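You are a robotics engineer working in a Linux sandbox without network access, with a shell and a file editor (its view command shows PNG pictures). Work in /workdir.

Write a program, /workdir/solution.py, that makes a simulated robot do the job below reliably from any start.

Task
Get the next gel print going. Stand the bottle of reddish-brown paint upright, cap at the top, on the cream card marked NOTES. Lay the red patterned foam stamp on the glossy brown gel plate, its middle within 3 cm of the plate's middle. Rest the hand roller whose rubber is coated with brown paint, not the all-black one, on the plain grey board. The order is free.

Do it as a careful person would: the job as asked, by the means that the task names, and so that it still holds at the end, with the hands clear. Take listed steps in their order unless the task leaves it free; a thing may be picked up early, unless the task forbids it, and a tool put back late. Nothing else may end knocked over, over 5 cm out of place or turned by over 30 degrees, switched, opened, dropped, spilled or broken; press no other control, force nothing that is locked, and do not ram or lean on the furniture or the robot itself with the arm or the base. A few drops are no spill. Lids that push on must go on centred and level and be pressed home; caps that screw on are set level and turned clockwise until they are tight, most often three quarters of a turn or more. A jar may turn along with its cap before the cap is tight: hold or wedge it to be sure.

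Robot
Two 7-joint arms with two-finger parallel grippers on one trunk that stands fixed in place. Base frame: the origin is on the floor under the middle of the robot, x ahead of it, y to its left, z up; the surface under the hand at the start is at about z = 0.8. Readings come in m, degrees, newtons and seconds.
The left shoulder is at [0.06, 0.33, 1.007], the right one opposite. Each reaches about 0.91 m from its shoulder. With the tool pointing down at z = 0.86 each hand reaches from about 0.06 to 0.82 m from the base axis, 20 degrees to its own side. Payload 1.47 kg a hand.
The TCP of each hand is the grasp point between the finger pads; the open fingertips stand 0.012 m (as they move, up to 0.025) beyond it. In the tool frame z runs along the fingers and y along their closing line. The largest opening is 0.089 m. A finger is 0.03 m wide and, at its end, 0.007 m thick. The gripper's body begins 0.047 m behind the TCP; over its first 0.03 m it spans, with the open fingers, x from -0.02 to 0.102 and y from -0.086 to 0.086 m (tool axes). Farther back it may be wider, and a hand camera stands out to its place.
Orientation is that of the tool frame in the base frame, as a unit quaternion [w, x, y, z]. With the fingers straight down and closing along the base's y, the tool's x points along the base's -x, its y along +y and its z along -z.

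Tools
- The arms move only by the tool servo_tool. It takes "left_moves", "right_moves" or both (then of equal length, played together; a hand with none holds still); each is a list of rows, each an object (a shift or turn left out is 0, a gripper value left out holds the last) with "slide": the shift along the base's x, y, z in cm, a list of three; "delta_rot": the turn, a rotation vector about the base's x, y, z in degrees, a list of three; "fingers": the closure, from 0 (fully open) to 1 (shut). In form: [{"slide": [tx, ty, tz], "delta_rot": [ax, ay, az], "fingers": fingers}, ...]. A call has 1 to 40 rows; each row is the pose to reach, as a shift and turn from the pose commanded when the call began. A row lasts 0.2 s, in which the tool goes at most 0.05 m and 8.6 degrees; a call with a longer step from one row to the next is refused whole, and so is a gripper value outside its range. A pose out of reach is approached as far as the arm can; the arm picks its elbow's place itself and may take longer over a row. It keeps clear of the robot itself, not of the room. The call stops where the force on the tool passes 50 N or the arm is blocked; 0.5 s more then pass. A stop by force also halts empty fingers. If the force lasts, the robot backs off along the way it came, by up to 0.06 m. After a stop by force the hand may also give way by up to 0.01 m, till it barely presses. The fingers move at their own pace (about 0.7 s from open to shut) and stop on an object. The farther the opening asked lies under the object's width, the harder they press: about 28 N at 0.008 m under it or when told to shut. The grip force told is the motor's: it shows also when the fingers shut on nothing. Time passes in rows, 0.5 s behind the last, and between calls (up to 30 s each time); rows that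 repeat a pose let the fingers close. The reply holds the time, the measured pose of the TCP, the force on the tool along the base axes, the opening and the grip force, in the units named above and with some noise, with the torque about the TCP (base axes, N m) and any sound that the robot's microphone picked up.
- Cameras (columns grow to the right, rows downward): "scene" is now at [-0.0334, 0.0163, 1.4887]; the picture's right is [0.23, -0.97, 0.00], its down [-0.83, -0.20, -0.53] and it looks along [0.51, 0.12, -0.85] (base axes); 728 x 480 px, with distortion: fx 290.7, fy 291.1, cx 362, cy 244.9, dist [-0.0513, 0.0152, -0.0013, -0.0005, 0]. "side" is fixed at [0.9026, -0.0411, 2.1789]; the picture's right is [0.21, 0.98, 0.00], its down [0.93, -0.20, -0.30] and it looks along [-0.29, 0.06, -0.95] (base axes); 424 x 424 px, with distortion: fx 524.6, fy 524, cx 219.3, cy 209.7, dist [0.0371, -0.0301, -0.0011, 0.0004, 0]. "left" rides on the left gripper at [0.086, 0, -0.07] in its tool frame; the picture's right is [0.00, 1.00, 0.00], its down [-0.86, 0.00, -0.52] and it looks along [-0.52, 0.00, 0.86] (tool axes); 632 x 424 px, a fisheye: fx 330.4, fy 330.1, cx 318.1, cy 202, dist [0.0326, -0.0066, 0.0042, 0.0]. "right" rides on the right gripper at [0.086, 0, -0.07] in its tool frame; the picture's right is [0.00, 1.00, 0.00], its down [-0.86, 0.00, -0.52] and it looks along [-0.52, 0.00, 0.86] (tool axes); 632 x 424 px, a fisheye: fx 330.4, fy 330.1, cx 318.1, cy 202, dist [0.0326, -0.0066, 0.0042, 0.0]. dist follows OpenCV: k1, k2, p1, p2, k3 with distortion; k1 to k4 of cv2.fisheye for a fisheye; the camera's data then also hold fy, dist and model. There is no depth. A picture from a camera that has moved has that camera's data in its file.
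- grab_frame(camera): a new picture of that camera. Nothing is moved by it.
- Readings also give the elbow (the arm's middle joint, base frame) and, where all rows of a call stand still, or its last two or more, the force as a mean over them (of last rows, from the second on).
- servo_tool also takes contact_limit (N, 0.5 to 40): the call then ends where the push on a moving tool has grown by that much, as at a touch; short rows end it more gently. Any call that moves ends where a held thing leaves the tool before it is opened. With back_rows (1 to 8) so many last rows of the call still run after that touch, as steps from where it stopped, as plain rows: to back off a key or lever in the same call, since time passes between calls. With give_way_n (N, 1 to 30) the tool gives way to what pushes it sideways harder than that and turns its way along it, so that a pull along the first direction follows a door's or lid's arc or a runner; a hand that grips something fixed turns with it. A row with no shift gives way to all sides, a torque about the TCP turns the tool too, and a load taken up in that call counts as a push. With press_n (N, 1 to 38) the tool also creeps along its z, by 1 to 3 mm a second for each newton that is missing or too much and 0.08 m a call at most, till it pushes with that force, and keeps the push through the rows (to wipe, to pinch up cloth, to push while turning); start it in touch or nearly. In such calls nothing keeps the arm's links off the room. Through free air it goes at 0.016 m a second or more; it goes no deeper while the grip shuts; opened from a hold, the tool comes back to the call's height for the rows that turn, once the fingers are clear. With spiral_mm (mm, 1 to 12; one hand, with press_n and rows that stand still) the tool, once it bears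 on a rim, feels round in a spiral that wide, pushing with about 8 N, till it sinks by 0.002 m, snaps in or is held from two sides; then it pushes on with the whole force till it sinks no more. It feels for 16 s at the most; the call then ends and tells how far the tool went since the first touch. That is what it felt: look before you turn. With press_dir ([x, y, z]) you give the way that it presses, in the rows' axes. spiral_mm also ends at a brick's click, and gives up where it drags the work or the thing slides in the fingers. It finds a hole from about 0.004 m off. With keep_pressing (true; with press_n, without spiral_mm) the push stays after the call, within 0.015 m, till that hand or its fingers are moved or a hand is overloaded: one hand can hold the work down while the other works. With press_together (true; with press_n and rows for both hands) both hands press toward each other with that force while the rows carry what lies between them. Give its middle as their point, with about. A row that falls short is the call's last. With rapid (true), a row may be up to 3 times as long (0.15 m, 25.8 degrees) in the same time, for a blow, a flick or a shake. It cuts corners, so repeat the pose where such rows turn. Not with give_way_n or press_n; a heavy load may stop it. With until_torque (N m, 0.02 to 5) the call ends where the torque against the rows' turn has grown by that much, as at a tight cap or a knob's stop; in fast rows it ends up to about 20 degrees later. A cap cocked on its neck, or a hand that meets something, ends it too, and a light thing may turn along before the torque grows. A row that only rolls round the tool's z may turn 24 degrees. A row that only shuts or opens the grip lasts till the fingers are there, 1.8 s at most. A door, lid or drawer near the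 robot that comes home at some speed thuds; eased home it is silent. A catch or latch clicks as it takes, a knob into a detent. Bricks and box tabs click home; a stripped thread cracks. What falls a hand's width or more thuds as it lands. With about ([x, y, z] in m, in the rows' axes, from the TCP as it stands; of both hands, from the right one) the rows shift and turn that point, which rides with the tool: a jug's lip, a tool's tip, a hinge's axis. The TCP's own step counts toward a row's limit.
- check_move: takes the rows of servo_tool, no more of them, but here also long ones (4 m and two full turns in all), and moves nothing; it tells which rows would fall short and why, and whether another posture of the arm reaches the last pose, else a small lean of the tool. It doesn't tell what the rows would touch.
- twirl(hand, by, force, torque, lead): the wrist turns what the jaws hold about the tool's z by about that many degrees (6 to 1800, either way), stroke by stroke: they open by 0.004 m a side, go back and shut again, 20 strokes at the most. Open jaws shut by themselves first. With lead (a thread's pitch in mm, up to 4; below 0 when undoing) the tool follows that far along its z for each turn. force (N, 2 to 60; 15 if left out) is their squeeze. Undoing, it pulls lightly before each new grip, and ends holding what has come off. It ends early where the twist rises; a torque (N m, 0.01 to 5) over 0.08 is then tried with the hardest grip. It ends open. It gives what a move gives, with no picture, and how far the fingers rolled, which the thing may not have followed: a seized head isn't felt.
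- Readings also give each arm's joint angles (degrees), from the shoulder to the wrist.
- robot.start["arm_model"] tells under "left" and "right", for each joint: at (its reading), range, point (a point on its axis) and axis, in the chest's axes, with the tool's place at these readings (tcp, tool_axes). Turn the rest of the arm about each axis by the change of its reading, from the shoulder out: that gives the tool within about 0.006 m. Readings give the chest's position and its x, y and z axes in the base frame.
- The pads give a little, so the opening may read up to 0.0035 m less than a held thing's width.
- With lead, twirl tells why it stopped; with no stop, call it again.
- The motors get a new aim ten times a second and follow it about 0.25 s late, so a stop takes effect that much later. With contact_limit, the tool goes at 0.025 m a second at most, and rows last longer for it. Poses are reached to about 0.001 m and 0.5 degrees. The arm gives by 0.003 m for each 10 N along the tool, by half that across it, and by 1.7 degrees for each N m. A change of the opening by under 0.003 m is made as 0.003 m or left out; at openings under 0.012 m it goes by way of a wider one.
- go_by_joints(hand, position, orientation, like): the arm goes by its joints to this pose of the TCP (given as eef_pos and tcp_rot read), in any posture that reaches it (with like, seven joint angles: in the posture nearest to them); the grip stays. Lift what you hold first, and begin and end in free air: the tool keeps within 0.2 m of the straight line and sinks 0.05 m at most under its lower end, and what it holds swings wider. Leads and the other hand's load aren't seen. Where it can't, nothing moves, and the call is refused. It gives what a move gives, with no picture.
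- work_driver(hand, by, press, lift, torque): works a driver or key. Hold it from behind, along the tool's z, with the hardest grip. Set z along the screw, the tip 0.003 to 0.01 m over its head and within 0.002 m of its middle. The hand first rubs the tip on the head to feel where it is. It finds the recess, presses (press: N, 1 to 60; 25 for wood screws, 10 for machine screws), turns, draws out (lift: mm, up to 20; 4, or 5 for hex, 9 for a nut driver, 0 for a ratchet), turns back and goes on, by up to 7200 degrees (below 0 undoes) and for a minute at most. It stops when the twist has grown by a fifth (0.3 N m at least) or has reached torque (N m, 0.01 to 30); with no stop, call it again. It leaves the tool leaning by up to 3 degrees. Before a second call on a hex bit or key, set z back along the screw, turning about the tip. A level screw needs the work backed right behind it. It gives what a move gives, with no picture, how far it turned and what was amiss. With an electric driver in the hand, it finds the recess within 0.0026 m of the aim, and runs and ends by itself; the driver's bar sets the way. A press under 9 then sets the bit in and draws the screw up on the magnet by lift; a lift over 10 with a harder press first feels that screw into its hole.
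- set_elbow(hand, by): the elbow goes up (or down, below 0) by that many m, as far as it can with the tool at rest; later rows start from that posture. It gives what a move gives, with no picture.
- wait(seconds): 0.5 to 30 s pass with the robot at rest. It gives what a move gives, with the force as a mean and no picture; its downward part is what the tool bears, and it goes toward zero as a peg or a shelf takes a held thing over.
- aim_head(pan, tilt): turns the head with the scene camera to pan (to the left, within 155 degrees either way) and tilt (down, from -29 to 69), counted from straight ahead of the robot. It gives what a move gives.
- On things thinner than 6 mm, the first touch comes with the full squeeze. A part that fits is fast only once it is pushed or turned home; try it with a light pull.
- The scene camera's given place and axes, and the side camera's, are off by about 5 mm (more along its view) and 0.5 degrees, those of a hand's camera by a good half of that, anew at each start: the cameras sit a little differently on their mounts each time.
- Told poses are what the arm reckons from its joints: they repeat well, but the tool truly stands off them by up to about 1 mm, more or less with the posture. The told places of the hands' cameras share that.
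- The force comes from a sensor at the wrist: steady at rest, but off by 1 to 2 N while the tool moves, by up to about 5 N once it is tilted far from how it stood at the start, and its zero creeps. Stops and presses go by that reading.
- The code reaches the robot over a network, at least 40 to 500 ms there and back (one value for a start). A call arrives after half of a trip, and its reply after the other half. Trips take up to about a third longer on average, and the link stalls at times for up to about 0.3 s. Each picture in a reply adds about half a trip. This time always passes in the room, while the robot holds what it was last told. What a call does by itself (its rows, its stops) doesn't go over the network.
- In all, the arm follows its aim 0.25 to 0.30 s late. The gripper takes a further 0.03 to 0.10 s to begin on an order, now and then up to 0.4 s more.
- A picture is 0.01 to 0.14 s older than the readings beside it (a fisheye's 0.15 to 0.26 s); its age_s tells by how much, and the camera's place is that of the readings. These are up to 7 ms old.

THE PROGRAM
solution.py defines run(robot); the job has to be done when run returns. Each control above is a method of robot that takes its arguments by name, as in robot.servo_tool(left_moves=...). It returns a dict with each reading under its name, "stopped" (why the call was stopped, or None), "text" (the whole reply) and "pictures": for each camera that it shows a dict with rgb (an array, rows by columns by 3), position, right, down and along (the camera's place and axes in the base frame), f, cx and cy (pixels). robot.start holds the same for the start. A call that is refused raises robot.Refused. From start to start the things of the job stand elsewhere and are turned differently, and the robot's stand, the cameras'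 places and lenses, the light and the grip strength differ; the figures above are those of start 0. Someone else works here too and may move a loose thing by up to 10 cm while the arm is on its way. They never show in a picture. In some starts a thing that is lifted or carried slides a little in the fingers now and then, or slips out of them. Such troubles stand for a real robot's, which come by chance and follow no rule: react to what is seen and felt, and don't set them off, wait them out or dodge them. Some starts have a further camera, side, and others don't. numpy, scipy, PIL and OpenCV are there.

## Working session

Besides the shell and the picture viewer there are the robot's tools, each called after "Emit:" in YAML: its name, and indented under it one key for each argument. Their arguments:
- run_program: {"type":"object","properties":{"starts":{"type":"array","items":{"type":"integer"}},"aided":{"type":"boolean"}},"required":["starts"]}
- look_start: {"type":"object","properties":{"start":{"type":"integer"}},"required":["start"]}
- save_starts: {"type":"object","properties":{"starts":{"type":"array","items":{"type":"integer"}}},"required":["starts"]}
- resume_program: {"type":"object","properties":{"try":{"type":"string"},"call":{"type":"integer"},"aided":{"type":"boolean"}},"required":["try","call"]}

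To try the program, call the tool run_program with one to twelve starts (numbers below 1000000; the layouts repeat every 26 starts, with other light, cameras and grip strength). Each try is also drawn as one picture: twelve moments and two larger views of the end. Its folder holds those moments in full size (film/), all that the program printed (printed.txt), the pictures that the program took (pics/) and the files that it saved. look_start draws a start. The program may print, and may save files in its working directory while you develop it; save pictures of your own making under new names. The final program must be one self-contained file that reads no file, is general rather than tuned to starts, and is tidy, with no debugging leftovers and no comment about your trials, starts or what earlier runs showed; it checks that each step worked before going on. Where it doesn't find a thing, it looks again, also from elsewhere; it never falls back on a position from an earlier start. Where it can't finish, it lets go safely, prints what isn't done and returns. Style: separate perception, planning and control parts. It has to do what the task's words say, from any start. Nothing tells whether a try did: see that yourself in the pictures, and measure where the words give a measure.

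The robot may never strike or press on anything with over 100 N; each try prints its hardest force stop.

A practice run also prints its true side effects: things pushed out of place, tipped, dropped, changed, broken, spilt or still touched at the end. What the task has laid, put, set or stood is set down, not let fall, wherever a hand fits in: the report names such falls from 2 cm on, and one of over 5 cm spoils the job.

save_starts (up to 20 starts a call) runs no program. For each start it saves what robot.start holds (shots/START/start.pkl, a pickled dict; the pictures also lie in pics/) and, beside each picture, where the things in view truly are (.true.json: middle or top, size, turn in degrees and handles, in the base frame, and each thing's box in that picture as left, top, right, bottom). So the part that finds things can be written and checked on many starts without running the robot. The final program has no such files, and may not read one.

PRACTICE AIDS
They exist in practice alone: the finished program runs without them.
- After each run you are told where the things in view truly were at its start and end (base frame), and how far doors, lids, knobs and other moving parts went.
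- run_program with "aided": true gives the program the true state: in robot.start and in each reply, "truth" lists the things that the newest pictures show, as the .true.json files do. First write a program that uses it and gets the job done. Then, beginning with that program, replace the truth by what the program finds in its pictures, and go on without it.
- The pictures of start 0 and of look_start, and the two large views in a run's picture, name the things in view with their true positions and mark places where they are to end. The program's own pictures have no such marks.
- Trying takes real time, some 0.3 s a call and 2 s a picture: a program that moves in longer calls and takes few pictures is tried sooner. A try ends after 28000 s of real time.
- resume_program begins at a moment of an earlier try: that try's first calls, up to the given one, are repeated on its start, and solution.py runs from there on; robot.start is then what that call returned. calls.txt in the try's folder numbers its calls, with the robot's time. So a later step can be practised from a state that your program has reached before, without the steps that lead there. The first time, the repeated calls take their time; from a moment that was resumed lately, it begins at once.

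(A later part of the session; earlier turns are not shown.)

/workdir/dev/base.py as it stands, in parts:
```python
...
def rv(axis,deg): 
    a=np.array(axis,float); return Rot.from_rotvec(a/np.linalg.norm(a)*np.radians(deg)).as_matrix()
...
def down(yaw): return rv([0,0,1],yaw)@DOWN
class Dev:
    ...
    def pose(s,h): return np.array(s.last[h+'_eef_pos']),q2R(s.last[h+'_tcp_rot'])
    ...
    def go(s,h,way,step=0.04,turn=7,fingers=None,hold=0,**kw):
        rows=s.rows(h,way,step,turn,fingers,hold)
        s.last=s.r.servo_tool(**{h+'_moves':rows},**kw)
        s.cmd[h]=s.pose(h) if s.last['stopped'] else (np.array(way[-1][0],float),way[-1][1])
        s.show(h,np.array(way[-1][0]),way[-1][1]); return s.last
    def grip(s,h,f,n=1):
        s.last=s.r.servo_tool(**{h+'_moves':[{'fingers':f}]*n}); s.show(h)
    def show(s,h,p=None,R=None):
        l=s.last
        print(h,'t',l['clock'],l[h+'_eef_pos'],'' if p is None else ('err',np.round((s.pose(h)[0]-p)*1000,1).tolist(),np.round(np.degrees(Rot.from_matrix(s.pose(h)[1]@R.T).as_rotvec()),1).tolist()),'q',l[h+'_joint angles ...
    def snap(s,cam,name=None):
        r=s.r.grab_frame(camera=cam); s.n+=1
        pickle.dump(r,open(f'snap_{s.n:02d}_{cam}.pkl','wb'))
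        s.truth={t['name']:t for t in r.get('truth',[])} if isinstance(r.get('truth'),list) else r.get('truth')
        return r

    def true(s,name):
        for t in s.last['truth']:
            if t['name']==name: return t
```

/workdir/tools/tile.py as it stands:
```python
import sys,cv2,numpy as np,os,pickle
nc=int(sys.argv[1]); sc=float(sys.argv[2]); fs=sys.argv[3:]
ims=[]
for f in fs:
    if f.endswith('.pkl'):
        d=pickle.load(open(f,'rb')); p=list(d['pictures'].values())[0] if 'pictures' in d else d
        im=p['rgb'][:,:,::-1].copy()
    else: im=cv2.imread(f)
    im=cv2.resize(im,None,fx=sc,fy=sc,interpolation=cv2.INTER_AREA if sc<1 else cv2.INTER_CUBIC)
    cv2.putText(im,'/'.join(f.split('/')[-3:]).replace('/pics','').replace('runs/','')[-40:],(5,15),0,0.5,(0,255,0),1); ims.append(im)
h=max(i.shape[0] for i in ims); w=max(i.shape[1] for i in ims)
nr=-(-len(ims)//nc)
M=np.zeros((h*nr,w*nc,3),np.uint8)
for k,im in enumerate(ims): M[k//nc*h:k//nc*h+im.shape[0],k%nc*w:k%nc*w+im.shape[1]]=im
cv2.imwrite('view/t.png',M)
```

Emit:
run_program:
  starts: [0]
  aided: true

```text
start 0: the program ran to its end; ended at 38 s after 24 calls; force stops 0; side effects: none; picture: runs/004_start0/film.png
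truly, at the start (base frame, m): burnt sienna paint bottle middle [0.552, -0.06, 0.829], turned -90.0 degrees; chipboard journal card middle [0.776, 0.104, 0.801], turned 148.0 degrees; damask foam stamp middle [0.431, 0.454, 0.804], turned 95.0 degrees; gel plate face top [0.48, 0.15, 0.809], turned -90.0 degrees; sienna brayer middle [0.32, -0.05, 0.813], turned -90.0 degrees; greyboard cover middle [0.411, -0.247, 0.801], turned 13.0 degrees; burnt sienna paint bottle lid middle [0.48, -0.06, 0.829], turned to 0.0 degrees (shut 0.0, open 150.0); sienna brayer roller middle [0.4, -0.05, 0.816], turned to -2.6 degrees (shut 0.0, open 360.0); gel printing plate middle [0.48, 0.15, 0.804], turned -90.0 degrees; bottom tea-dyed page middle [0.71, -0.285, 0.8], its own corners [[0.567, -0.182, 0.8], [0.574, -0.398, 0.801], [0.853, -0.388, 0.8], [0.846, -0.172, 0.8]], 100% lying open; middle tea-dyed page middle [0.713, -0.289, 0.801], its own corners [[0.574, -0.18, 0.8], [0.573, -0.396, 0.801], [0.851, -0.398, 0.8], [0.853, -0.182, 0.801]], 100% lying open; top tea-dyed page middle [0.716, -0.293, 0.801], its own corners [[0.582, -0.178, 0.801], [0.571, -0.394, 0.801], [0.85, -0.408, 0.801], [0.861, -0.193, 0.801]], 100% lying open; spare black brayer middle [0.668, -0.49, 0.813], turned -87.0 degrees
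truly, at the end (base frame, m): burnt sienna paint bottle middle [0.552, -0.06, 0.829], turned -90.0 degrees; chipboard journal card middle [0.776, 0.104, 0.801], turned 148.0 degrees; damask foam stamp middle [0.431, 0.464, 0.804], turned 97.0 degrees; gel plate face top [0.48, 0.15, 0.809], turned -90.0 degrees; sienna brayer middle [0.32, -0.05, 0.813], turned -90.0 degrees; greyboard cover middle [0.411, -0.247, 0.801], turned 13.0 degrees; burnt sienna paint bottle lid middle [0.48, -0.06, 0.829], turned to 0.0 degrees (shut 0.0, open 150.0); sienna brayer roller middle [0.4, -0.05, 0.816], turned to -2.6 degrees (shut 0.0, open 360.0); gel printing plate middle [0.48, 0.15, 0.804], turned -90.0 degrees; bottom tea-dyed page middle [0.71, -0.285, 0.8], its own corners [[0.567, -0.182, 0.8], [0.574, -0.398, 0.801], [0.853, -0.388, 0.8], [0.846, -0.172, 0.8]], 100% lying open; middle tea-dyed page middle [0.713, -0.289, 0.801], its own corners [[0.574, -0.18, 0.8], [0.573, -0.396, 0.801], [0.851, -0.398, 0.8], [0.853, -0.182, 0.801]], 100% lying open; top tea-dyed page middle [0.716, -0.293, 0.801], its own corners [[0.582, -0.178, 0.801], [0.571, -0.394, 0.801], [0.85, -0.408, 0.801], [0.861, -0.193, 0.801]], 100% lying open; spare black brayer middle [0.668, -0.49, 0.813], turned -87.0 degrees
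truly, parts that move: burnt sienna paint bottle lid turns from 0 (shut) to 150 (open) degrees: 0 at the start, 0 to 0 on the way, 0 at the end; sienna brayer roller turns from 0 (shut) to 360 (open) degrees: -2.6 at the start, -2.6 to -2.6 on the way, -2.6 at the end
[0.4277, 0.4667, 0.8213]  q [70.0, -18.9, -91.5, 142.7, -30.3, 40.7, -168.5] F [-3.0, -0.5, 7.8] T [-0.01, 0.07, 0.01] w 0.0814 2.4 stop None
left t 15.1 [0.4285, 0.468, 0.8241]  q [69.2, -19.1, -90.7, 142.4, -30.1, 41.4, -168.7] F [-1.2, 0.1, 3.3] T [-0.19, 0.01, -0.09] w 0.076 0.5 stop stopped in row 1 (left hand): the held thing left the tool; the commanded pose is now the measured one
left t 16.6 [0.4281, 0.4679, 0.8625] ('err', [2.7, 4.2, 7.5], [0.5, -0.1, 0.3]) q [59.9, -27.6, -78.5, 139.9, -35.8, 51.8, -163.9] F [0.3, -0.1, 0.0] T [0.01, 0.04, 0.01] w 0.076 0.0 stop None
{'name': 'damask foam stamp', 'centre': [0.431, 0.464, 0.804], 'size': [0.088, 0.117, 0.008], 'yaw': 97.0, 'tilt': 0, 'foot_top_z': [0.8, 0.808]}
left t 20.2 [0.4826, 0.1539, 0.8626] ('err', [2.6, 3.9, 7.6], [0.5, 0.0, 0.4]) q [133.7, -18.4, -108.5, 127.2, -23.6, 49.5, -130.5] F [0.1, 0.5, -0.1] T [-0.07, 0.01, 0.0] w 0.076 0.1 stop None
left t 23.8 [0.4832, 0.1539, 0.8271] ('err', [3.2, 3.9, 12.1], [0.5, 0.0, 0.4]) q [140.2, -22.9, -115.9, 128.4, -29.9, 45.4, -126.2] F [-0.7, 0.9, 2.0] T [-0.09, 0.01, -0.02] w 0.076 0.1 stop stopped in row 14 (left hand): the force on the tool changed by as much as was asked; the commanded pose now lies on the row's line, as far along as the tool got
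{'name': 'damask foam stamp', 'centre': [0.431, 0.464, 0.804], 'size': [0.088, 0.117, 0.008], 'yaw': 97.0, 'tilt': 0, 'foot_top_z': [0.8, 0.808]}
left t 25.4 [0.4832, 0.1537, 0.827]  q [140.2, -22.9, -115.9, 128.4, -29.9, 45.5, -126.2] F [0.3, 0.1, 0.2] T [-0.01, 0.05, 0.01] w 0.0889 0.0 stop None
left t 27.5 [0.48, 0.1506, 0.9546] ('err', [0.0, 0.6, -0.4], [0.1, -0.1, 0.1]) q [106.4, -10.6, -79.8, 120.7, -12.1, 61.8, -138.4] F [0.6, -0.1, 0.3] T [0.01, 0.07, -0.01] w 0.0889 0.1 stop None
{'name': 'damask foam stamp', 'centre': [0.431, 0.464, 0.804], 'size': [0.088, 0.117, 0.008], 'yaw': 97.0, 'tilt': 0, 'foot_top_z': [0.8, 0.808]}
left t 31.8 [0.6682, 0.104, 1.0498] ('err', [-0.3, 0.0, -0.2], [0.0, 0.2, 0.0]) q [12.0, 45.9, 22.2, 38.1, -15.8, 98.1, -154.4] F [-0.2, -0.1, -0.2] T [0.0, -0.02, 0.0] w 0.0889 0.0 stop None
left t 33.8 [0.7118, 0.1051, 0.9747] ('err', [-17.2, 1.1, 24.7], [0.1, -0.5, 0.0]) q [16.4, 58.5, 10.9, 27.1, -9.5, 94.4, -158.7] F [0.1, 0.0, 0.2] T [0.0, 0.01, 0.01] w 0.0889 0.1 stop None
left t 37.3 [0.4639, 0.1051, 1.0664] ('err', [-16.9, 1.1, 23.5], [0.0, -0.5, 0.0]) q [22.1, -19.8, 11.1, 128.1, -12.9, 50.4, -140.4] F [-0.3, -0.5, 0.4] T [0.08, -0.01, 0.04] w 0.0889 0.1 stop None
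```

```bash
cd /workdir; head -12 runs/004_start0/printed.txt | cut -c1-300;  python3 tools/tile.py 2 1 runs/004_start0/snap_0{1,2,3,8}_left.pkl
```

```text
{'name': 'damask foam stamp', 'centre': [0.431, 0.454, 0.804], 'size': [0.088, 0.117, 0.008], 'yaw': 95.0, 'tilt': 0, 'foot_top_z': [0.8, 0.808]}
left t 2.2 [0.4283, 0.4409, 0.8997] ('err', [-0.7, -0.3, 0.2], [0.0, 0.1, 0.2]) q [51.2, -22.6, -60.1, 139.4, -35.3, 58.4, -157.0] F [0.3, 0.3, 0.0] T [-0.05, 0.06, 0.01] w 0.0889 0.0 stop None
left t 4.2 [0.4291, 0.441, 0.8233] ('err', [0.1, -0.2, -0.2], [0.0, 0.1, 0.2]) q [62.2, -5.0, -75.6, 145.1, -24.7, 38.1, -164.4] F [0.4, 0.3, 0.0] T [-0.04, 0.05, 0.01] w 0.0889 0.0 stop None
left t 6.3 [0.4265, 0.4588, 0.823] ('err', [0.3, -0.2, 0.5], [0.0, 0.0, 0.2]) q [61.5, -4.6, -77.6, 145.0, -24.2, 37.3, -167.4] F [0.2, 0.5, 0.0] T [-0.09, 0.04, 0.01] w 0.0889 0.1 stop None
{'name': 'damask foam stamp', 'centre': [0.429, 0.463, 0.804], 'size': [0.088, 0.117, 0.008], 'yaw': 96.0, 'tilt': 0, 'foot_top_z': [0.8, 0.808]}
left t 9.3 [0.4264, 0.4639, 0.8176] ('err', [1.0, 0.2, 2.6], [0.3, 0.3, 0.2]) q [71.3, -18.6, -92.7, 143.1, -30.4, 40.3, -168.2] F [-1.8, -1.0, 6.0] T [0.23, 0.14, 0.06] w 0.0896 1.7 stop None
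{'name': 'damask foam stamp', 'centre': [0.429, 0.465, 0.803], 'size': [0.088, 0.117, 0.008], 'yaw': 97.0, 'tilt': 0, 'foot_top_z': [0.799, 0.807]}
left t 12.0 [0.4274, 0.4662, 0.8209]  q [70.0, -18.8, -91.4, 142.9, -30.3, 40.6, -168.4] F [-2.5, -0.7, 5.7] T [-0.04, 0.0, -0.02] w 0.0828 2.0 stop stopped in row 1 (left hand): the held thing left the tool; the commanded pose is now the measured one
left t 13.2 [0.4277, 0.4667, 0.8213]  q [70.0, -18.9, -91.5, 142.7, -30.3, 40.7, -168.5] F [-3.0, -0.5, 7.8] T [-0.01, 0.07, 0.01] w 0.0814 2.4 stop None
left t 15.1 [0.4285, 0.468, 0.8241]  q [69.2, -19.1, -90.7, 142.4, -30.1, 41.4, -168.7] F [-1.2, 0.1, 3.3] T [-0.19, 0.01, -0.09] w 0.076 0.5 stop stopped in row 1 (left hand): the held thing left the tool; the commanded pose is now the measured one
left t 16.6 [0.4281, 0.4679, 0.8625] ('err', [2.7, 4.2, 7.5], [0.5, -0.1, 0.3]) q [59.9, -27.6, -78.5, 139.9, -35.8, 51.8, -163.9] F [0.3, -0.1, 0.0] T [0.01, 0.04, 0.01] w 0.076 0.0 stop None
{'name': 'damask foam stamp', 'centre': [0.431, 0.464, 0.804], 'size': [0.088, 0.117, 0.008], 'yaw': 97.0, 'tilt': 0, 'foot_top_z': [0.8, 0.808]}
```

View /workdir/view/t.png

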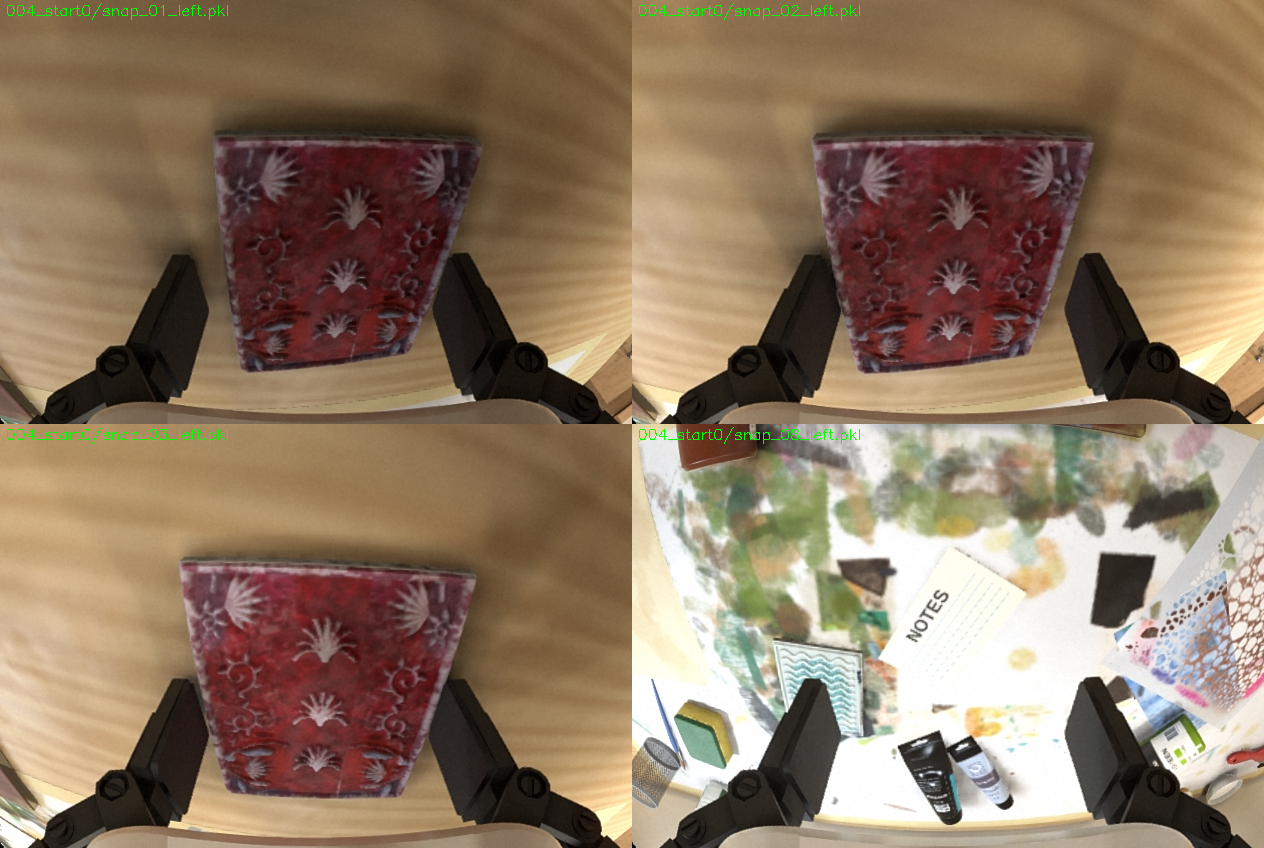

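```bash
cd /workdir; cat > dev/e3.py <<'E'
def run(robot):
    d=Dev(robot); h='left'
    d.cmd[h]=(np.array([0.4314, 0.4552, 0.8129]),d.cmd[h][1])
    p,R=d.cmd[h]
    d.go(h,[(p+[0,0,0.002],R)])
    p,R=d.cmd[h]
    for f in (0.035,0.07,0.11,0.2):
        d.grip(h,f)
    d.snap(h)
    d.go(h,[(p+[0,0,0.04],R)],step=0.015)
    d.snap(h); print(d.truth['damask foam stamp'])
    d.go(h,[(p+[0,0,0.0],R)],step=0.015)
    d.grip(h,0)
    d.snap(h)
    for off in (0.4,-0.4,0.8,-0.8,1.2,-1.2,1.8,-1.8,2.5,-2.5):
        print('--- off',off)
        d.go(h,[(p+[0,0,0.012],R)],step=0.004)
        q=p+R[:,1]*off/1000
        d.go(h,[(q+[0,0,0.012],R)],hold=2)
        d.go(h,[(q,R)],step=0.002,contact_limit=3,hold=2)
        if d.last['stopped'] is None:
            d.go(h,[(p,R)]); d.grip(h,0.05); d.grip(h,0)
E
cat dev/base.py dev/e3.py > solution.py
```

```text
(no output)
```

Emit:
resume_program:
  try: "003_start0"
  call: 10
  aided: true

```text
start 0: the program ran to its end; ended at 84 s after 53 calls; force stops 0; side effects: damask stamp is still touched; picture: runs/005_start0/film.png
truly, at the start (base frame, m): burnt sienna paint bottle middle [0.552, -0.06, 0.829], turned -90.0 degrees; chipboard journal card middle [0.776, 0.104, 0.801], turned 148.0 degrees; damask foam stamp middle [0.431, 0.454, 0.804], turned 95.0 degrees; gel plate face top [0.48, 0.15, 0.809], turned -90.0 degrees; sienna brayer middle [0.32, -0.05, 0.813], turned -90.0 degrees; greyboard cover middle [0.411, -0.247, 0.801], turned 13.0 degrees; burnt sienna paint bottle lid middle [0.48, -0.06, 0.829], turned to 0.0 degrees (shut 0.0, open 150.0); sienna brayer roller middle [0.4, -0.05, 0.816], turned to -2.6 degrees (shut 0.0, open 360.0); gel printing plate middle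 [0.48, 0.15, 0.804], turned -90.0 degrees; bottom tea-dyed page middle [0.71, -0.285, 0.8], its own corners [[0.567, -0.182, 0.8], [0.574, -0.398, 0.801], [0.853, -0.388, 0.8], [0.846, -0.172, 0.8]], 100% lying open; middle tea-dyed page middle [0.713, -0.289, 0.801], its own corners [[0.574, -0.18, 0.8], [0.573, -0.396, 0.801], [0.851, -0.398, 0.8], [0.853, -0.182, 0.801]], 100% lying open; top tea-dyed page middle [0.716, -0.293, 0.801], its own corners [[0.582, -0.178, 0.801], [0.571, -0.394, 0.801], [0.85, -0.408, 0.801], [0.861, -0.193, 0.801]], 100% lying open; spare black brayer middle [0.668, -0.49, 0.813], turned -87.0 degrees
truly, at the end (base frame, m): burnt sienna paint bottle middle [0.552, -0.06, 0.829], turned -90.0 degrees; chipboard journal card middle [0.776, 0.104, 0.801], turned 148.0 degrees; damask foam stamp middle [0.433, 0.455, 0.804], turned 95.0 degrees; gel plate face top [0.48, 0.15, 0.809], turned -90.0 degrees; sienna brayer middle [0.32, -0.05, 0.813], turned -90.0 degrees; greyboard cover middle [0.411, -0.247, 0.801], turned 13.0 degrees; burnt sienna paint bottle lid middle [0.48, -0.06, 0.829], turned to 0.0 degrees (shut 0.0, open 150.0); sienna brayer roller middle [0.4, -0.05, 0.816], turned to -2.6 degrees (shut 0.0, open 360.0); gel printing plate middle [0.48, 0.15, 0.804], turned -90.0 degrees; pebble stencil middle [0.758, 0.462, 0.801], its own corners [[0.697, 0.669, 0.8], [0.551, 0.402, 0.802], [0.818, 0.255, 0.803], [0.964, 0.523, 0.8]], 100% lying open; bottom tea-dyed page middle [0.71, -0.285, 0.8], its own corners [[0.567, -0.182, 0.8], [0.574, -0.398, 0.801], [0.853, -0.388, 0.8], [0.846, -0.172, 0.8]], 100% lying open; small teal and brown print middle [0.793, 0.351, 0.8], its own corners [[0.71, 0.382, 0.8],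 [0.784, 0.263, 0.8], [0.876, 0.32, 0.801], [0.802, 0.439, 0.8]], 100% lying open; middle tea-dyed page middle [0.713, -0.289, 0.801], its own corners [[0.574, -0.18, 0.8], [0.573, -0.396, 0.801], [0.851, -0.398, 0.8], [0.853, -0.182, 0.801]], 100% lying open; top tea-dyed page middle [0.716, -0.293, 0.801], its own corners [[0.582, -0.178, 0.801], [0.571, -0.394, 0.801], [0.85, -0.408, 0.801], [0.861, -0.193, 0.801]], 100% lying open; blue print middle [0.863, 0.404, 0.8], its own corners [[0.736, 0.387, 0.8], [0.827, 0.281, 0.801], [0.991, 0.421, 0.8], [0.9, 0.528, 0.8]], 100% lying open; spare black brayer middle [0.668, -0.49, 0.813], turned -87.0 degrees
truly, parts that move: burnt sienna paint bottle lid turns from 0 (shut) to 150 (open) degrees: 0 at the start, 0 to 0 on the way, 0 at the end; sienna brayer roller turns from 0 (shut) to 360 (open) degrees: -2.6 at the start, -2.6 to -2.6 on the way, -2.6 at the end
5.3, 47.2, -160.6] F [0.0, -0.2, 0.1] T [0.01, 0.02, 0.0] w 0.0889 0.1 stop stopped in row 6 (left hand): the force on the tool changed by as much as was asked; the commanded pose now lies on the row's line, as far along as the tool got
--- off -1.8
left t 71.0 [0.4318, 0.4556, 0.8271] ('err', [0.4, 0.4, 0.2], [-0.2, 0.1, 0.1]) q [70.5, -32.1, -89.3, 140.8, -44.1, 49.0, -161.0] F [0.1, -0.2, 0.2] T [0.02, 0.01, 0.0] w 0.0889 0.1 stop None
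left t 72.4 [0.4316, 0.4534, 0.8271] ('err', [0.0, -0.0, 0.2], [-0.2, 0.1, 0.1]) q [70.4, -32.0, -89.0, 141.0, -44.1, 49.0, -160.8] F [0.2, -0.1, 0.1] T [0.01, 0.03, 0.0] w 0.0889 0.0 stop None
left t 74.3 [0.4319, 0.4537, 0.8207] ('err', [0.3, 0.3, 5.8], [-0.2, 0.1, 0.1]) q [72.1, -31.8, -91.2, 141.1, -44.8, 47.9, -160.4] F [-0.1, -0.4, 0.1] T [0.07, 0.02, 0.01] w 0.0889 0.1 stop stopped in row 6 (left hand): the force on the tool changed by as much as was asked; the commanded pose now lies on the row's line, as far along as the tool got
--- off 2.5
left t 75.5 [0.4314, 0.4557, 0.8267] ('err', [0.0, 0.5, -0.2], [0.1, 0.1, -0.1]) q [70.5, -31.9, -89.3, 141.0, -44.4, 49.0, -161.0] F [0.2, -0.1, -0.6] T [0.01, 0.02, 0.0] w 0.0889 0.1 stop None
left t 76.9 [0.4319, 0.4577, 0.8265] ('err', [0.7, 0.0, -0.4], [-0.0, 0.1, -0.1]) q [70.5, -32.0, -89.6, 140.8, -44.5, 49.0, -161.3] F [0.2, -0.2, -0.2] T [0.03, 0.03, 0.0] w 0.0889 0.0 stop None
left t 78.8 [0.4311, 0.4578, 0.8202] ('err', [-0.1, 0.1, 5.3], [-0.0, 0.1, -0.1]) q [71.7, -32.0, -91.3, 141.1, -45.2, 48.0, -160.9] F [-0.1, -0.1, 0.3] T [0.02, 0.01, -0.01] w 0.0889 0.2 stop stopped in row 6 (left hand): the force on the tool changed by as much as was asked; the commanded pose now lies on the row's line, as far along as the tool got
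--- off -2.5
left t 80.0 [0.4315, 0.4551, 0.8274] ('err', [0.1, -0.1, 0.5], [-0.0, 0.1, -0.1]) q [70.4, -32.0, -89.1, 141.0, -44.4, 49.1, -160.9] F [-0.1, -0.2, -0.2] T [0.03, -0.01, 0.0] w 0.0889 0.1 stop None
left t 81.4 [0.432, 0.453, 0.8275] ('err', [0.4, 0.3, 0.6], [-0.0, 0.1, -0.1]) q [70.7, -31.9, -89.1, 141.0, -44.3, 49.0, -160.7] F [0.1, -0.2, 0.1] T [0.03, 0.01, 0.0] w 0.0889 0.1 stop None
left t 83.4 [0.4317, 0.4526, 0.8201] ('err', [0.1, -0.1, 5.2], [0.1, 0.1, -0.1]) q [72.2, -31.7, -91.0, 141.3, -45.1, 47.8, -160.1] F [-0.3, -0.3, 1.5] T [0.03, 0.05, 0.04] w 0.0889 0.4 stop stopped in row 6 (left hand): the force on the tool changed by as much as was asked; the commanded pose now lies on the row's line, as far along as the tool got
```

```bash
cd /workdir; sed -e 's/ q \[[^]]*\]//; s/stopped in row.*/STOP/' runs/005_start0/printed.txt | cut -c1-170 | head -52
```

```text
left t 9.9 [0.4312, 0.4552, 0.8149] ('err', [-0.2, 0.0, 0.0], [-0.0, 0.1, -0.0]) F [0.2, -0.1, 0.2] T [0.02, 0.02, 0.0] w 0.0889 0.1 stop None
left t 11.4 [0.4314, 0.4552, 0.8152]  F [0.4, -0.2, 0.4] T [0.03, 0.03, 0.0] w 0.0864 0.7 stop None
left t 12.3 [0.4313, 0.4553, 0.8158]  F [-0.1, -0.2, 1.9] T [0.04, 0.05, 0.0] w 0.0832 2.2 stop None
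left t 13.3 [0.4316, 0.4557, 0.8163]  F [0.5, 1.4, 2.2] T [0.1, 0.08, -0.03] w 0.0796 4.4 stop None
left t 15.1 [0.4313, 0.4543, 0.8184]  F [-1.9, -1.7, 9.0] T [0.0, 0.13, 0.05] w 0.0731 6.7 stop None
left t 17.1 [0.4311, 0.4546, 0.8554] ('err', [-0.3, -0.6, 0.5], [0.2, 0.0, -0.2]) F [0.0, 0.2, -0.3] T [-0.02, 0.01, 0.01] w 0.0727 4.7 stop None
{'name': 'damask foam stamp', 'centre': [0.431, 0.455, 0.841], 'size': [0.088, 0.117, 0.008], 'yaw': 95.0, 'tilt': 0, 'foot_top_z': [0.837, 0.845]}
left t 19.0 [0.4316, 0.4551, 0.8186] ('err', [0.2, -0.1, 3.7], [0.1, 0.0, -0.3]) F [-0.7, -2.1, 7.3] T [0.15, 0.06, 0.03] w 0.0731 6.3 stop None
left t 20.6 [0.4319, 0.4549, 0.8186]  F [0.2, -0.1, 0.0] T [0.01, 0.02, 0.0] w 0.0889 0.1 stop None
--- off 0.4
left t 22.6 [0.4309, 0.4554, 0.8274] ('err', [-0.5, 0.2, 0.5], [0.2, 0.0, -0.2]) F [0.4, 0.1, -0.2] T [-0.02, 0.06, 0.0] w 0.0889 0.0 stop None
left t 23.9 [0.4307, 0.4551, 0.8271] ('err', [-0.7, -0.5, 0.2], [0.2, 0.0, -0.2]) F [0.4, 0.0, -0.2] T [0.0, 0.05, 0.0] w 0.0889 0.0 stop None
left t 26.6 [0.4308, 0.4553, 0.8149] ('err', [-0.6, -0.3, 0.0], [0.2, 0.0, -0.2]) F [0.3, 0.0, 0.3] T [-0.01, 0.04, 0.01] w 0.0889 0.1 stop None
left t 27.5 [0.4309, 0.4554, 0.815] ('err', [-0.5, 0.2, 0.1], [0.2, 0.0, -0.2]) F [0.2, -0.1, 0.1] T [0.01, 0.03, 0.0] w 0.0889 0.0 stop None
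left t 28.5 [0.431, 0.4553, 0.8154]  F [0.2, -0.1, 1.2] T [-0.01, 0.03, 0.01] w 0.0853 1.1 stop None
left t 29.5 [0.4309, 0.4553, 0.8145]  F [0.2, 0.0, -0.1] T [0.0, 0.03, 0.0] w 0.0889 0.1 stop None
--- off -0.4
left t 31.0 [0.4307, 0.4551, 0.8269] ('err', [-0.7, -0.1, 0.0], [0.2, 0.0, -0.2]) F [0.2, -0.2, -0.3] T [0.03, 0.03, 0.0] w 0.0889 0.1 stop None
left t 32.4 [0.4307, 0.455, 0.8268] ('err', [-0.7, 0.2, -0.1], [0.2, 0.0, -0.2]) F [0.3, 0.0, 0.0] T [0.0, 0.04, 0.0] w 0.0889 0.1 stop None
left t 35.0 [0.431, 0.4546, 0.8148] ('err', [-0.4, -0.2, -0.1], [0.2, 0.0, -0.3]) F [0.3, -0.2, -0.2] T [0.03, 0.05, 0.0] w 0.0889 0.0 stop None
left t 36.0 [0.431, 0.4546, 0.8149] ('err', [-0.4, -0.6, 0.0], [0.2, 0.0, -0.2]) F [0.3, -0.1, -0.2] T [0.02, 0.05, 0.01] w 0.0889 0.0 stop None
left t 37.2 [0.431, 0.4549, 0.8164]  F [-0.1, 0.3, 1.5] T [0.06, 0.14, -0.02] w 0.0806 16.2 stop None
left t 38.5 [0.4307, 0.4548, 0.815]  F [0.2, -0.1, -0.1] T [0.01, 0.03, 0.01] w 0.0889 0.1 stop None
--- off 0.8
left t 40.0 [0.4306, 0.4549, 0.827] ('err', [-0.8, -0.3, 0.1], [0.2, 0.0, -0.2]) F [0.2, -0.1, -0.1] T [0.02, 0.03, 0.0] w 0.0889 0.0 stop None
left t 41.4 [0.4307, 0.4558, 0.8273] ('err', [-0.6, -0.2, 0.4], [0.2, 0.0, -0.2]) F [0.1, 0.1, -0.1] T [-0.01, 0.01, 0.0] w 0.0889 0.2 stop None
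left t 43.9 [0.4307, 0.4556, 0.8149] ('err', [-0.6, -0.4, 0.0], [0.2, 0.1, -0.2]) F [-0.1, 0.1, -0.1] T [-0.02, -0.02, 0.01] w 0.0889 0.2 stop None
left t 44.9 [0.4308, 0.4556, 0.815] ('err', [-0.6, 0.4, 0.1], [0.2, 0.0, -0.2]) F [0.1, 0.0, 0.2] T [0.0, 0.01, 0.0] w 0.0889 0.0 stop None
left t 46.0 [0.431, 0.4548, 0.8157]  F [-1.8, -0.3, 4.3] T [0.05, 0.05, 0.03] w 0.0828 15.8 stop None
left t 47.1 [0.4313, 0.4549, 0.8153]  F [0.1, -0.2, -0.1] T [0.02, 0.02, 0.0] w 0.0886 0.1 stop None
--- off -0.8
left t 48.8 [0.431, 0.4557, 0.8272] ('err', [-0.4, 0.5, 0.3], [0.2, 0.1, -0.2]) F [0.2, 0.0, -0.4] T [0.0, 0.03, 0.01] w 0.0886 0.0 stop None
left t 50.1 [0.4311, 0.4545, 0.827] ('err', [-0.4, 0.1, 0.1], [0.2, 0.2, -0.3]) F [0.3, 0.0, -0.2] T [0.0, 0.04, 0.0] w 0.0886 0.0 stop None
left t 52.8 [0.4311, 0.4541, 0.8149] ('err', [-0.4, -0.3, -0.0], [0.2, 0.2, -0.3]) F [0.3, -0.1, -0.2] T [0.01, 0.04, 0.01] w 0.0886 0.0 stop None
left t 53.7 [0.4306, 0.4552, 0.8149] ('err', [-0.8, 0.0, 0.0], [0.2, 0.1, -0.3]) F [0.2, 0.1, -0.2] T [-0.02, 0.03, 0.01] w 0.0886 0.1 stop None
left t 54.7 [0.4309, 0.4552, 0.8154]  F [-0.1, 0.0, 1.2] T [-0.01, 0.04, 0.01] w 0.0842 2.1 stop None
left t 55.8 [0.4308, 0.4551, 0.8152]  F [0.2, 0.1, 0.0] T [-0.02, 0.03, 0.0] w 0.0889 0.0 stop None
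--- off 1.2
left t 57.4 [0.4306, 0.4554, 0.827] ('err', [-0.8, 0.2, 0.1], [0.2, 0.1, -0.2]) F [0.1, -0.1, 0.1] T [0.01, 0.01, 0.0] w 0.0889 0.0 stop None
left t 58.8 [0.4303, 0.4558, 0.827] ('err', [-1.0, -0.6, 0.1], [0.2, 0.1, -0.3]) F [0.0, -0.3, -0.1] T [0.04, 0.01, 0.0] w 0.0889 0.1 stop None
left t 60.8 [0.4306, 0.4562, 0.8199] ('err', [-0.7, -0.2, 5.0], [0.2, 0.1, -0.3]) F [0.1, -0.1, -0.1] T [0.01, 0.01, 0.01] w 0.0889 0.1 stop STOP
--- off -1.2
left t 62.0 [0.4319, 0.4553, 0.827] ('err', [0.5, 0.1, 0.1], [0.2, 0.1, 0.1]) F [0.3, -0.4, -0.2] T [0.06, 0.04, 0.0] w 0.0889 0.0 stop None
left t 63.3 [0.432, 0.4543, 0.8269] ('err', [0.5, 0.3, -0.0], [0.2, 0.2, 0.1]) F [0.1, -0.1, -0.2] T [0.01, 0.02, 0.01] w 0.0889 0.0 stop None
left t 65.3 [0.4319, 0.454, 0.8199] ('err', [0.4, -0.0, 5.0], [0.2, 0.2, 0.1]) F [0.3, -0.1, 0.4] T [0.03, 0.04, 0.0] w 0.0889 0.0 stop STOP
--- off 1.8
left t 66.4 [0.4311, 0.4548, 0.8273] ('err', [-0.3, -0.4, 0.4], [-0.1, -0.5, 0.1]) F [0.0, 0.0, 0.1] T [0.0, 0.0, 0.01] w 0.0889 0.0 stop None
left t 67.9 [0.4306, 0.4568, 0.827] ('err', [-0.6, -0.2, 0.1], [-0.1, -0.3, 0.1]) F [0.4, -0.1, 0.0] T [0.01, 0.06, 0.01] w 0.0889 0.1 stop None
left t 69.9 [0.4306, 0.4568, 0.8198] ('err', [-0.6, -0.2, 4.9], [-0.1, -0.3, 0.1]) F [0.0, -0.2, 0.1] T [0.01, 0.02, 0.0] w 0.0889 0.1 stop STOP
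--- off -1.8
left t 71.0 [0.4318, 0.4556, 0.8271] ('err', [0.4, 0.4, 0.2], [-0.2, 0.1, 0.1]) F [0.1, -0.2, 0.2] T [0.02, 0.01, 0.0] w 0.0889 0.1 stop None
left t 72.4 [0.4316, 0.4534, 0.8271] ('err', [0.0, -0.0, 0.2], [-0.2, 0.1, 0.1]) F [0.2, -0.1, 0.1] T [0.01, 0.03, 0.0] w 0.0889 0.0 stop None
```

```bash
cd /workdir; cat > dev/e4.py <<'E'
CAM=np.array([0.086,0,-0.07]); AL=np.array([-0.518,0,0.855])
SH={'left':np.array([0.06,0.33,1.007]),'right':np.array([0.06,-0.33,1.007])}
def tipz(w): return 0.012+math.sqrt(0.055**2-(0.0355-(0.0889-w)/2)**2)-0.042
def yaw_for(h,p,yaw):
    az=math.degrees(math.atan2(p[1]-SH[h][1],p[0]-SH[h][0]))
    lo=az+5 if h=='left' else az-185
    return (yaw-lo)%180+lo
def yawof(R): return math.degrees(math.atan2(-R[1,0],-R[0,0]))
def look_pose(k,z,R):
    al=R@AL
    return np.array([k[0],k[1],0.8])-al*z/-al[2]-R@CAM
def run(robot):
    d=Dev(robot); Y={'left':0,'right':0}
    def T(n): return d.true(n)
    def rel(h,n,tag):
        t=T(n); p,R=d.pose(h)
        if t: print('   REL',tag,n[:14],np.round(R.T@(np.array(t['centre'])-p)*1000,0),t['yaw'],t['tilt'],t['centre'])
    def goy(h,p,yaw,**kw):
        p0=d.cmd[h][0]; y0=Y[h]
        d.go(h,[(p0+(p-p0)*f,down(y0+(yaw-y0)*f)) for f in (1/3,2/3,1)],**kw); Y[h]=yaw
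    def snap(c):
        r=d.snap(c); d.last=dict(d.last,truth=r['truth'])
    goy('left',np.array([0.22,0.62,1.08]),70); goy('right',np.array([0.22,-0.62,1.08]),-70)
    d.last=robot.aim_head(pan=0,tilt=52); print(list(d.last['pictures']))
    snap('scene'); snap('left'); snap('right'); snap('scene')
    # stamp
    h='left'; t=T('damask foam stamp'); c=np.array(t['centre']); yaw=yaw_for(h,c,t['yaw']-90)
    goy(h,c+[0,0,0.14],yaw); snap(h); t=T('damask foam stamp'); c=np.array(t['centre']); yaw=yaw_for(h,c,t['yaw']-90)
    goy(h,c+[0,0,0.14],yaw); goy(h,c+[0,0,0.025],yaw); snap(h)
    for k in range(4):
        t=T('damask foam stamp'); c=np.array(t['centre']); yaw=yaw_for(h,c,t['yaw']-90); R=down(yaw)
        goy(h,c+[0,0,0.025]+R[:,1]*[0,0.0008,-0.0008,0.0015][k],yaw)
        p=d.cmd[h][0].copy(); p[2]=0.8145
        d.go(h,[(p,R)],step=0.002,contact_limit=3,hold=2)
        if not d.last['stopped']: break
        goy(h,c+[0,0,0.025],yaw); snap(h)
    d.last=robot.servo_tool(left_moves=[{'slide':[0,0,0.1*k],'fingers':0.04*k} for k in (1,2,3,4,4,4)]); d.show(h)
    p=p+[0,0,0.004]; d.cmd[h]=(p,R)
    goy(h,p+[0,0,0.035],yaw,step=0.02); snap(h); rel(h,'damask foam stamp','lift')
    snap('scene'); g=np.array(T('gel printing plate')['centre']); g[2]=p[2]+0.035
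    goy(h,g,yaw,step=0.03); snap(h); rel(h,'damask foam stamp','carried')
    d.go(h,[(g-[0,0,0.035],R)],step=0.003,contact_limit=3); d.grip(h,0)
    goy(h,g+[0,0,0.2],yaw); snap(h)
    goy('left',np.array([0.22,0.62,1.08]),70); snap('scene')
    # roller
    h='right'
    for k in range(2):
        t=T('sienna brayer'); c=np.array(t['centre']); a=math.radians(t['yaw']+90); u=np.array([math.cos(a),math.sin(a),0])
        g=c+u*0.008; g[2]=0.8+0.003+tipz(0.02); yaw=yaw_for(h,g,t['yaw']+90)
        goy(h,g+[0,0,0.14],yaw); snap(h)
    goy(h,g+[0,0,0.04],yaw,fingers=0.4); snap(h)
    d.go(h,[(g,down(yaw))],step=0.004,contact_limit=5); d.grip(h,1)
    goy(h,g+[0,0,0.07],yaw,step=0.02); snap(h); rel(h,'sienna brayer','lift'); snap('scene')
    b=T('greyboard cover'); bc=np.array(b['centre']); y2=yaw_for(h,bc,b['yaw']+90); bc[2]=g[2]+0.07
    goy(h,bc,y2,step=0.03); snap(h); rel(h,'sienna brayer','carried')
    goy(h,bc-[0,0,0.055],y2,step=0.02)
    d.go(h,[(bc-[0,0,0.08],down(y2))],step=0.003,contact_limit=3); d.grip(h,0.4)
    goy(h,bc+[0,0,0.1],y2); snap(h)
    goy('right',np.array([0.22,-0.62,1.08]),-70,fingers=0); snap('scene')
    # bottle
    h='left'; A=28
    k=np.array(T('chipboard journal card')['centre'])
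    R=rv([0,0,1],-10)@rv([0,1,0],-10)@down(0); d.go(h,[(look_pose(k,0.32,R),R)]); snap(h); snap('scene')
    t=T('burnt sienna paint bottle'); c=np.array(t['centre'])
    R=down(0); d.go(h,[(look_pose(c,0.3,R),R)]); snap(h)
    for i in range(2):
        t=T('burnt sienna paint bottle'); c=np.array(t['centre']); u=np.array(T('burnt sienna paint bottle lid')['centre'])-c; u[2]=0; u/=np.linalg.norm(u)
        R=rv([0,0,1],math.degrees(math.atan2(-u[1],-u[0])))@rv([0,1,0],-A)@down(0)
        g=c+u*0.018-R[:,2]*0.004
        d.go(h,[(g-R[:,2]*0.1+[0,0,0.03],R)]); snap(h)
    d.go(h,[(g-R[:,2]*0.05,R)]); snap(h)
    d.go(h,[(g,R)],step=0.005,contact_limit=6); d.grip(h,1); snap(h); rel(h,'burnt sienna paint bottle','grip')
    d.go(h,[(g+[0,0,0.09],R)],step=0.025); snap(h); rel(h,'burnt sienna paint bottle','lift')
    az=math.degrees(math.atan2(k[1]-SH[h][1],k[0]-SH[h][0]))
    R2=rv([0,0,1],az)@rv([0,1,0],-(90-A))@down(180)
    Rm=rv([0,0,1],az/2)@rv([0,1,0],-45)@down(90)
    k[2]=0.802+0.0855+0.002; f=np.array([math.cos(math.radians(az)),math.sin(math.radians(az)),0])
    m=k-f*0.14+[0,0,0.04]
    d.go(h,[((g+[0,0,0.1]+m)/2,Rm),(m,R2)]); snap(h); rel(h,'burnt sienna paint bottle','turned')
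    Ro=rv([0,0,1],40)@rv([0,1,0],-20)@down(0)
    goy('right',np.array([0.42,-0.40,1.03]),0)
    d.go('right',[(look_pose(k-f*0.05,0.24,Ro),Ro)]); snap('right'); snap('scene')
    d.go(h,[(k+[0,0,0.02],R2)],step=0.03); snap(h); snap('right'); rel(h,'burnt sienna paint bottle','over')
    d.go(h,[(k-[0,0,0.015],R2)],step=0.003,contact_limit=3); rel(h,'burnt sienna paint bottle','down'); d.grip(h,0)
    p=d.cmd[h][0]; d.go(h,[(p-R2[:,2]*0.12,R2)],step=0.02); snap(h); snap('right'); snap('scene')
    rel(h,'burnt sienna paint bottle','end')
E
cat dev/base.py dev/e4.py > solution.py
cat > tools/pr.sh <<'E'
#!/bin/bash
sed -e 's/stop stopped in row/STOP/; s/stop None//; s/(.err., //' $1/printed.txt | cut -c1-${2:-200}
E
chmod +x tools/pr.sh
```

```text
(no output)
```

Emit:
run_program:
  starts: [2]
  aided: true

```text
start 2: the program ran to its end; ended at 106 s after 77 calls; force stops 0; side effects: damask foam stamp was let fall 3 cm into its place; picture: runs/006_start2/film.png
truly, at the start (base frame, m): burnt sienna paint bottle middle [0.602, -0.11, 0.829], turned -90.0 degrees; chipboard journal card middle [0.857, 0.066, 0.801], turned 58.0 degrees; damask foam stamp middle [0.433, 0.358, 0.804], turned -146.0 degrees; gel plate face top [0.53, 0.1, 0.809], turned -90.0 degrees; sienna brayer middle [0.388, -0.145, 0.813], turned -132.0 degrees; greyboard cover middle [0.456, -0.346, 0.801], turned -94.0 degrees; sienna brayer roller middle [0.447, -0.198, 0.816], turned to -2.5 degrees (shut 0.0, open 360.0); burnt sienna paint bottle lid middle [0.53, -0.11, 0.829], turned to 0.0 degrees (shut 0.0, open 150.0); gel printing plate middle [0.53, 0.1, 0.804], turned -90.0 degrees; bottom tea-dyed page middle [0.76, -0.335, 0.8], its own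 corners [[0.617, -0.232, 0.8], [0.624, -0.448, 0.801], [0.903, -0.438, 0.8], [0.896, -0.222, 0.8]], 100% lying open
truly, at the end (base frame, m): burnt sienna paint bottle middle [0.861, 0.065, 0.87], turned 87.0 degrees; chipboard journal card middle [0.857, 0.066, 0.801], turned 58.0 degrees; damask foam stamp middle [0.433, 0.358, 0.804], turned -146.0 degrees; gel plate face top [0.53, 0.1, 0.809], turned -90.0 degrees; sienna brayer middle [0.464, -0.346, 0.816], turned 86.0 degrees; greyboard cover middle [0.456, -0.346, 0.801], turned -94.0 degrees; burnt sienna paint bottle lid middle [0.861, 0.066, 0.942], turned to -0.0 degrees (shut 0.0, open 150.0); small teal and brown print middle [0.843, 0.301, 0.8], its own corners [[0.76, 0.332, 0.8], [0.834, 0.213, 0.8], [0.926, 0.27, 0.801], [0.852, 0.389, 0.8]], 100% lying open; gel printing plate middle [0.53, 0.1, 0.804], turned -90.0 degrees; wave foam stamp middle [0.905, -0.081, 0.803], turned -99.0 degrees; pewter grey paint tube middle [1.042, 0.097, 0.808], turned 119.0 degrees; blue print middle [0.913, 0.354, 0.8], its own corners [[0.786, 0.337, 0.8], [0.877, 0.231, 0.801], [1.041, 0.371, 0.8], [0.95, 0.478, 0.8]], 100% lying open; turquoise paint tube middle [1.05, 0.036, 0.81], turned 104.0 degrees; pebble stencil middle [0.807, 0.412, 0.801], its own corners [[0.747, 0.619, 0.8], [0.601, 0.352, 0.802], [0.868, 0.205, 0.803], [1.014, 0.473, 0.8]], 100% lying open; lime green paint bottle middle [1.012, 0.323, 0.829], turned -135.0 degrees; bottom tea-dyed page middle [0.76, -0.335, 0.8], its own corners [[0.617, -0.232, 0.8], [0.624, -0.448, 0.801], [0.903, -0.438, 0.8], [0.896, -0.222, 0.8]], 100% lying open
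truly, parts that move: sienna brayer roller turns from 0 (shut) to 360 (open) degrees: -2.5 at the start, -11.3 to -1 on the way, -11.3 at the end; burnt sienna paint bottle lid turns from 0 (shut) to 150 (open) degrees: 0 at the start, 0 to 0 on the way, -0 at the end; lime green paint bottle lid turns from 0 (shut) to 150 (open) degrees: 0 at the start, 0 to 0 on the way, 0 at the end; turquoise paint tube lid turns from 0 (shut) to 150 (open) degrees: -0 at the start, -0 to -0 on the way, -0 at the end; pewter grey paint tube lid turns from 0 (shut) to 150 (open) degrees: -0 at the start, -0 to -0 on the way, -0 at the end
4] T [-0.04, 0.04, -0.01] w 0.0888 0.0 stop None
left t 81.0 [0.5817, -0.1108, 0.8327] ('err', [-0.4, -0.8, 0.2], [0.4, 0.1, 0.1]) q [66.5, 41.7, -27.3, 93.8, -6.2, 29.1, -126.7] F [0.3, 0.0, 0.1] T [0.0, 0.04, 0.03] w 0.0888 0.1 stop None
left t 82.2 [0.5817, -0.1107, 0.8329]  q [66.5, 41.7, -27.3, 93.8, -6.2, 29.1, -126.7] F [-0.5, -0.1, 0.2] T [0.03, -0.1, 0.04] w 0.0577 28.0 stop None
   REL grip burnt sienna p [-17.  -0.  13.] -90.0 90 [0.603, -0.111, 0.829]
left t 83.8 [0.5813, -0.1104, 0.9221] ('err', [-0.8, -0.4, -0.4], [0.6, 0.3, 0.1]) q [66.2, 33.6, -26.9, 90.3, -8.4, 39.9, -128.7] F [0.2, 0.7, -3.3] T [-0.07, 0.08, -0.03] w 0.0577 27.7 stop None
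   REL lift burnt sienna p [-16.   0.  13.] -90.0 90 [0.602, -0.11, 0.918]
left t 89.9 [0.7237, 0.1101, 0.9295] ('err', [-0.4, 0.1, -0.0], [0.1, -0.2, -0.5]) q [-3.1, 35.5, 30.3, 114.9, 20.8, -32.3, -31.6] F [0.2, 0.0, -2.8] T [0.03, 0.03, 0.03] w 0.0577 27.6 stop None
   REL turned burnt sienna p [-17.   0.  13.] 87.0 0 [0.727, 0.109, 0.908]
right t 93.1 [0.4201, -0.4, 1.0304] ('err', [0.1, 0.0, 0.4], [-0.2, 0.2, -0.2]) q [78.0, -61.7, -55.5, 123.3, -47.3, 99.3, -146.0] F [0.3, -0.3, 0.1] T [0.04, 0.04, 0.0] w 0.0888 0.0 stop None
right t 96.7 [0.6604, -0.0438, 1.0039] ('err', [-0.6, -0.9, 0.3], [-0.2, 0.1, 0.1]) q [152.7, -57.4, -93.4, 82.5, -62.5, 72.0, -164.7] F [-0.2, 0.2, 0.2] T [-0.03, -0.01, -0.01] w 0.0888 0.1 stop None
left t 99.4 [0.857, 0.0666, 0.9091] ('err', [0.0, 0.6, -0.4], [0.2, 0.0, -0.1]) q [17.9, 57.9, 7.5, 70.4, 30.5, -12.1, -34.1] F [0.3, 0.1, -2.7] T [0.02, 0.06, 0.01] w 0.0577 28.0 stop None
   REL over burnt sienna p [-17.   1.  13.] 87.0 0 [0.86, 0.065, 0.888]
left t 102.2 [0.8575, 0.0666, 0.891] ('err', [0.5, 0.6, 16.5], [0.0, -0.3, -0.1]) q [16.5, 60.4, 10.0, 69.6, 28.7, -14.2, -34.3] F [-0.3, 0.3, 0.1] T [0.01, 0.12, 0.03] w 0.0577 28.4 stop stopped in row 9 (left hand): the force on the tool changed by as much as was asked; the commanded pose now lies on the row's line, as far along as the tool got
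   REL down burnt sienna p [-17.   0.  13.] 87.0 0 [0.861, 0.065, 0.87]
left t 104.0 [0.8573, 0.0654, 0.8912]  q [16.8, 60.4, 9.8, 69.4, 28.8, -14.1, -34.2] F [0.0, 0.0, 0.7] T [0.04, 0.08, 0.05] w 0.0888 0.0 stop None
left t 105.9 [0.7564, 0.0994, 0.9471] ('err', [-0.5, -0.5, -0.2], [-0.1, 0.1, -0.1]) q [3.9, 36.5, 23.4, 105.9, 24.8, -25.5, -32.6] F [0.3, -0.1, 0.0] T [0.01, 0.02, 0.03] w 0.0888 0.0 stop None
   REL end burnt sienna p [-16.  -1. 133.] 87.0 0 [0.861, 0.065, 0.87]
```

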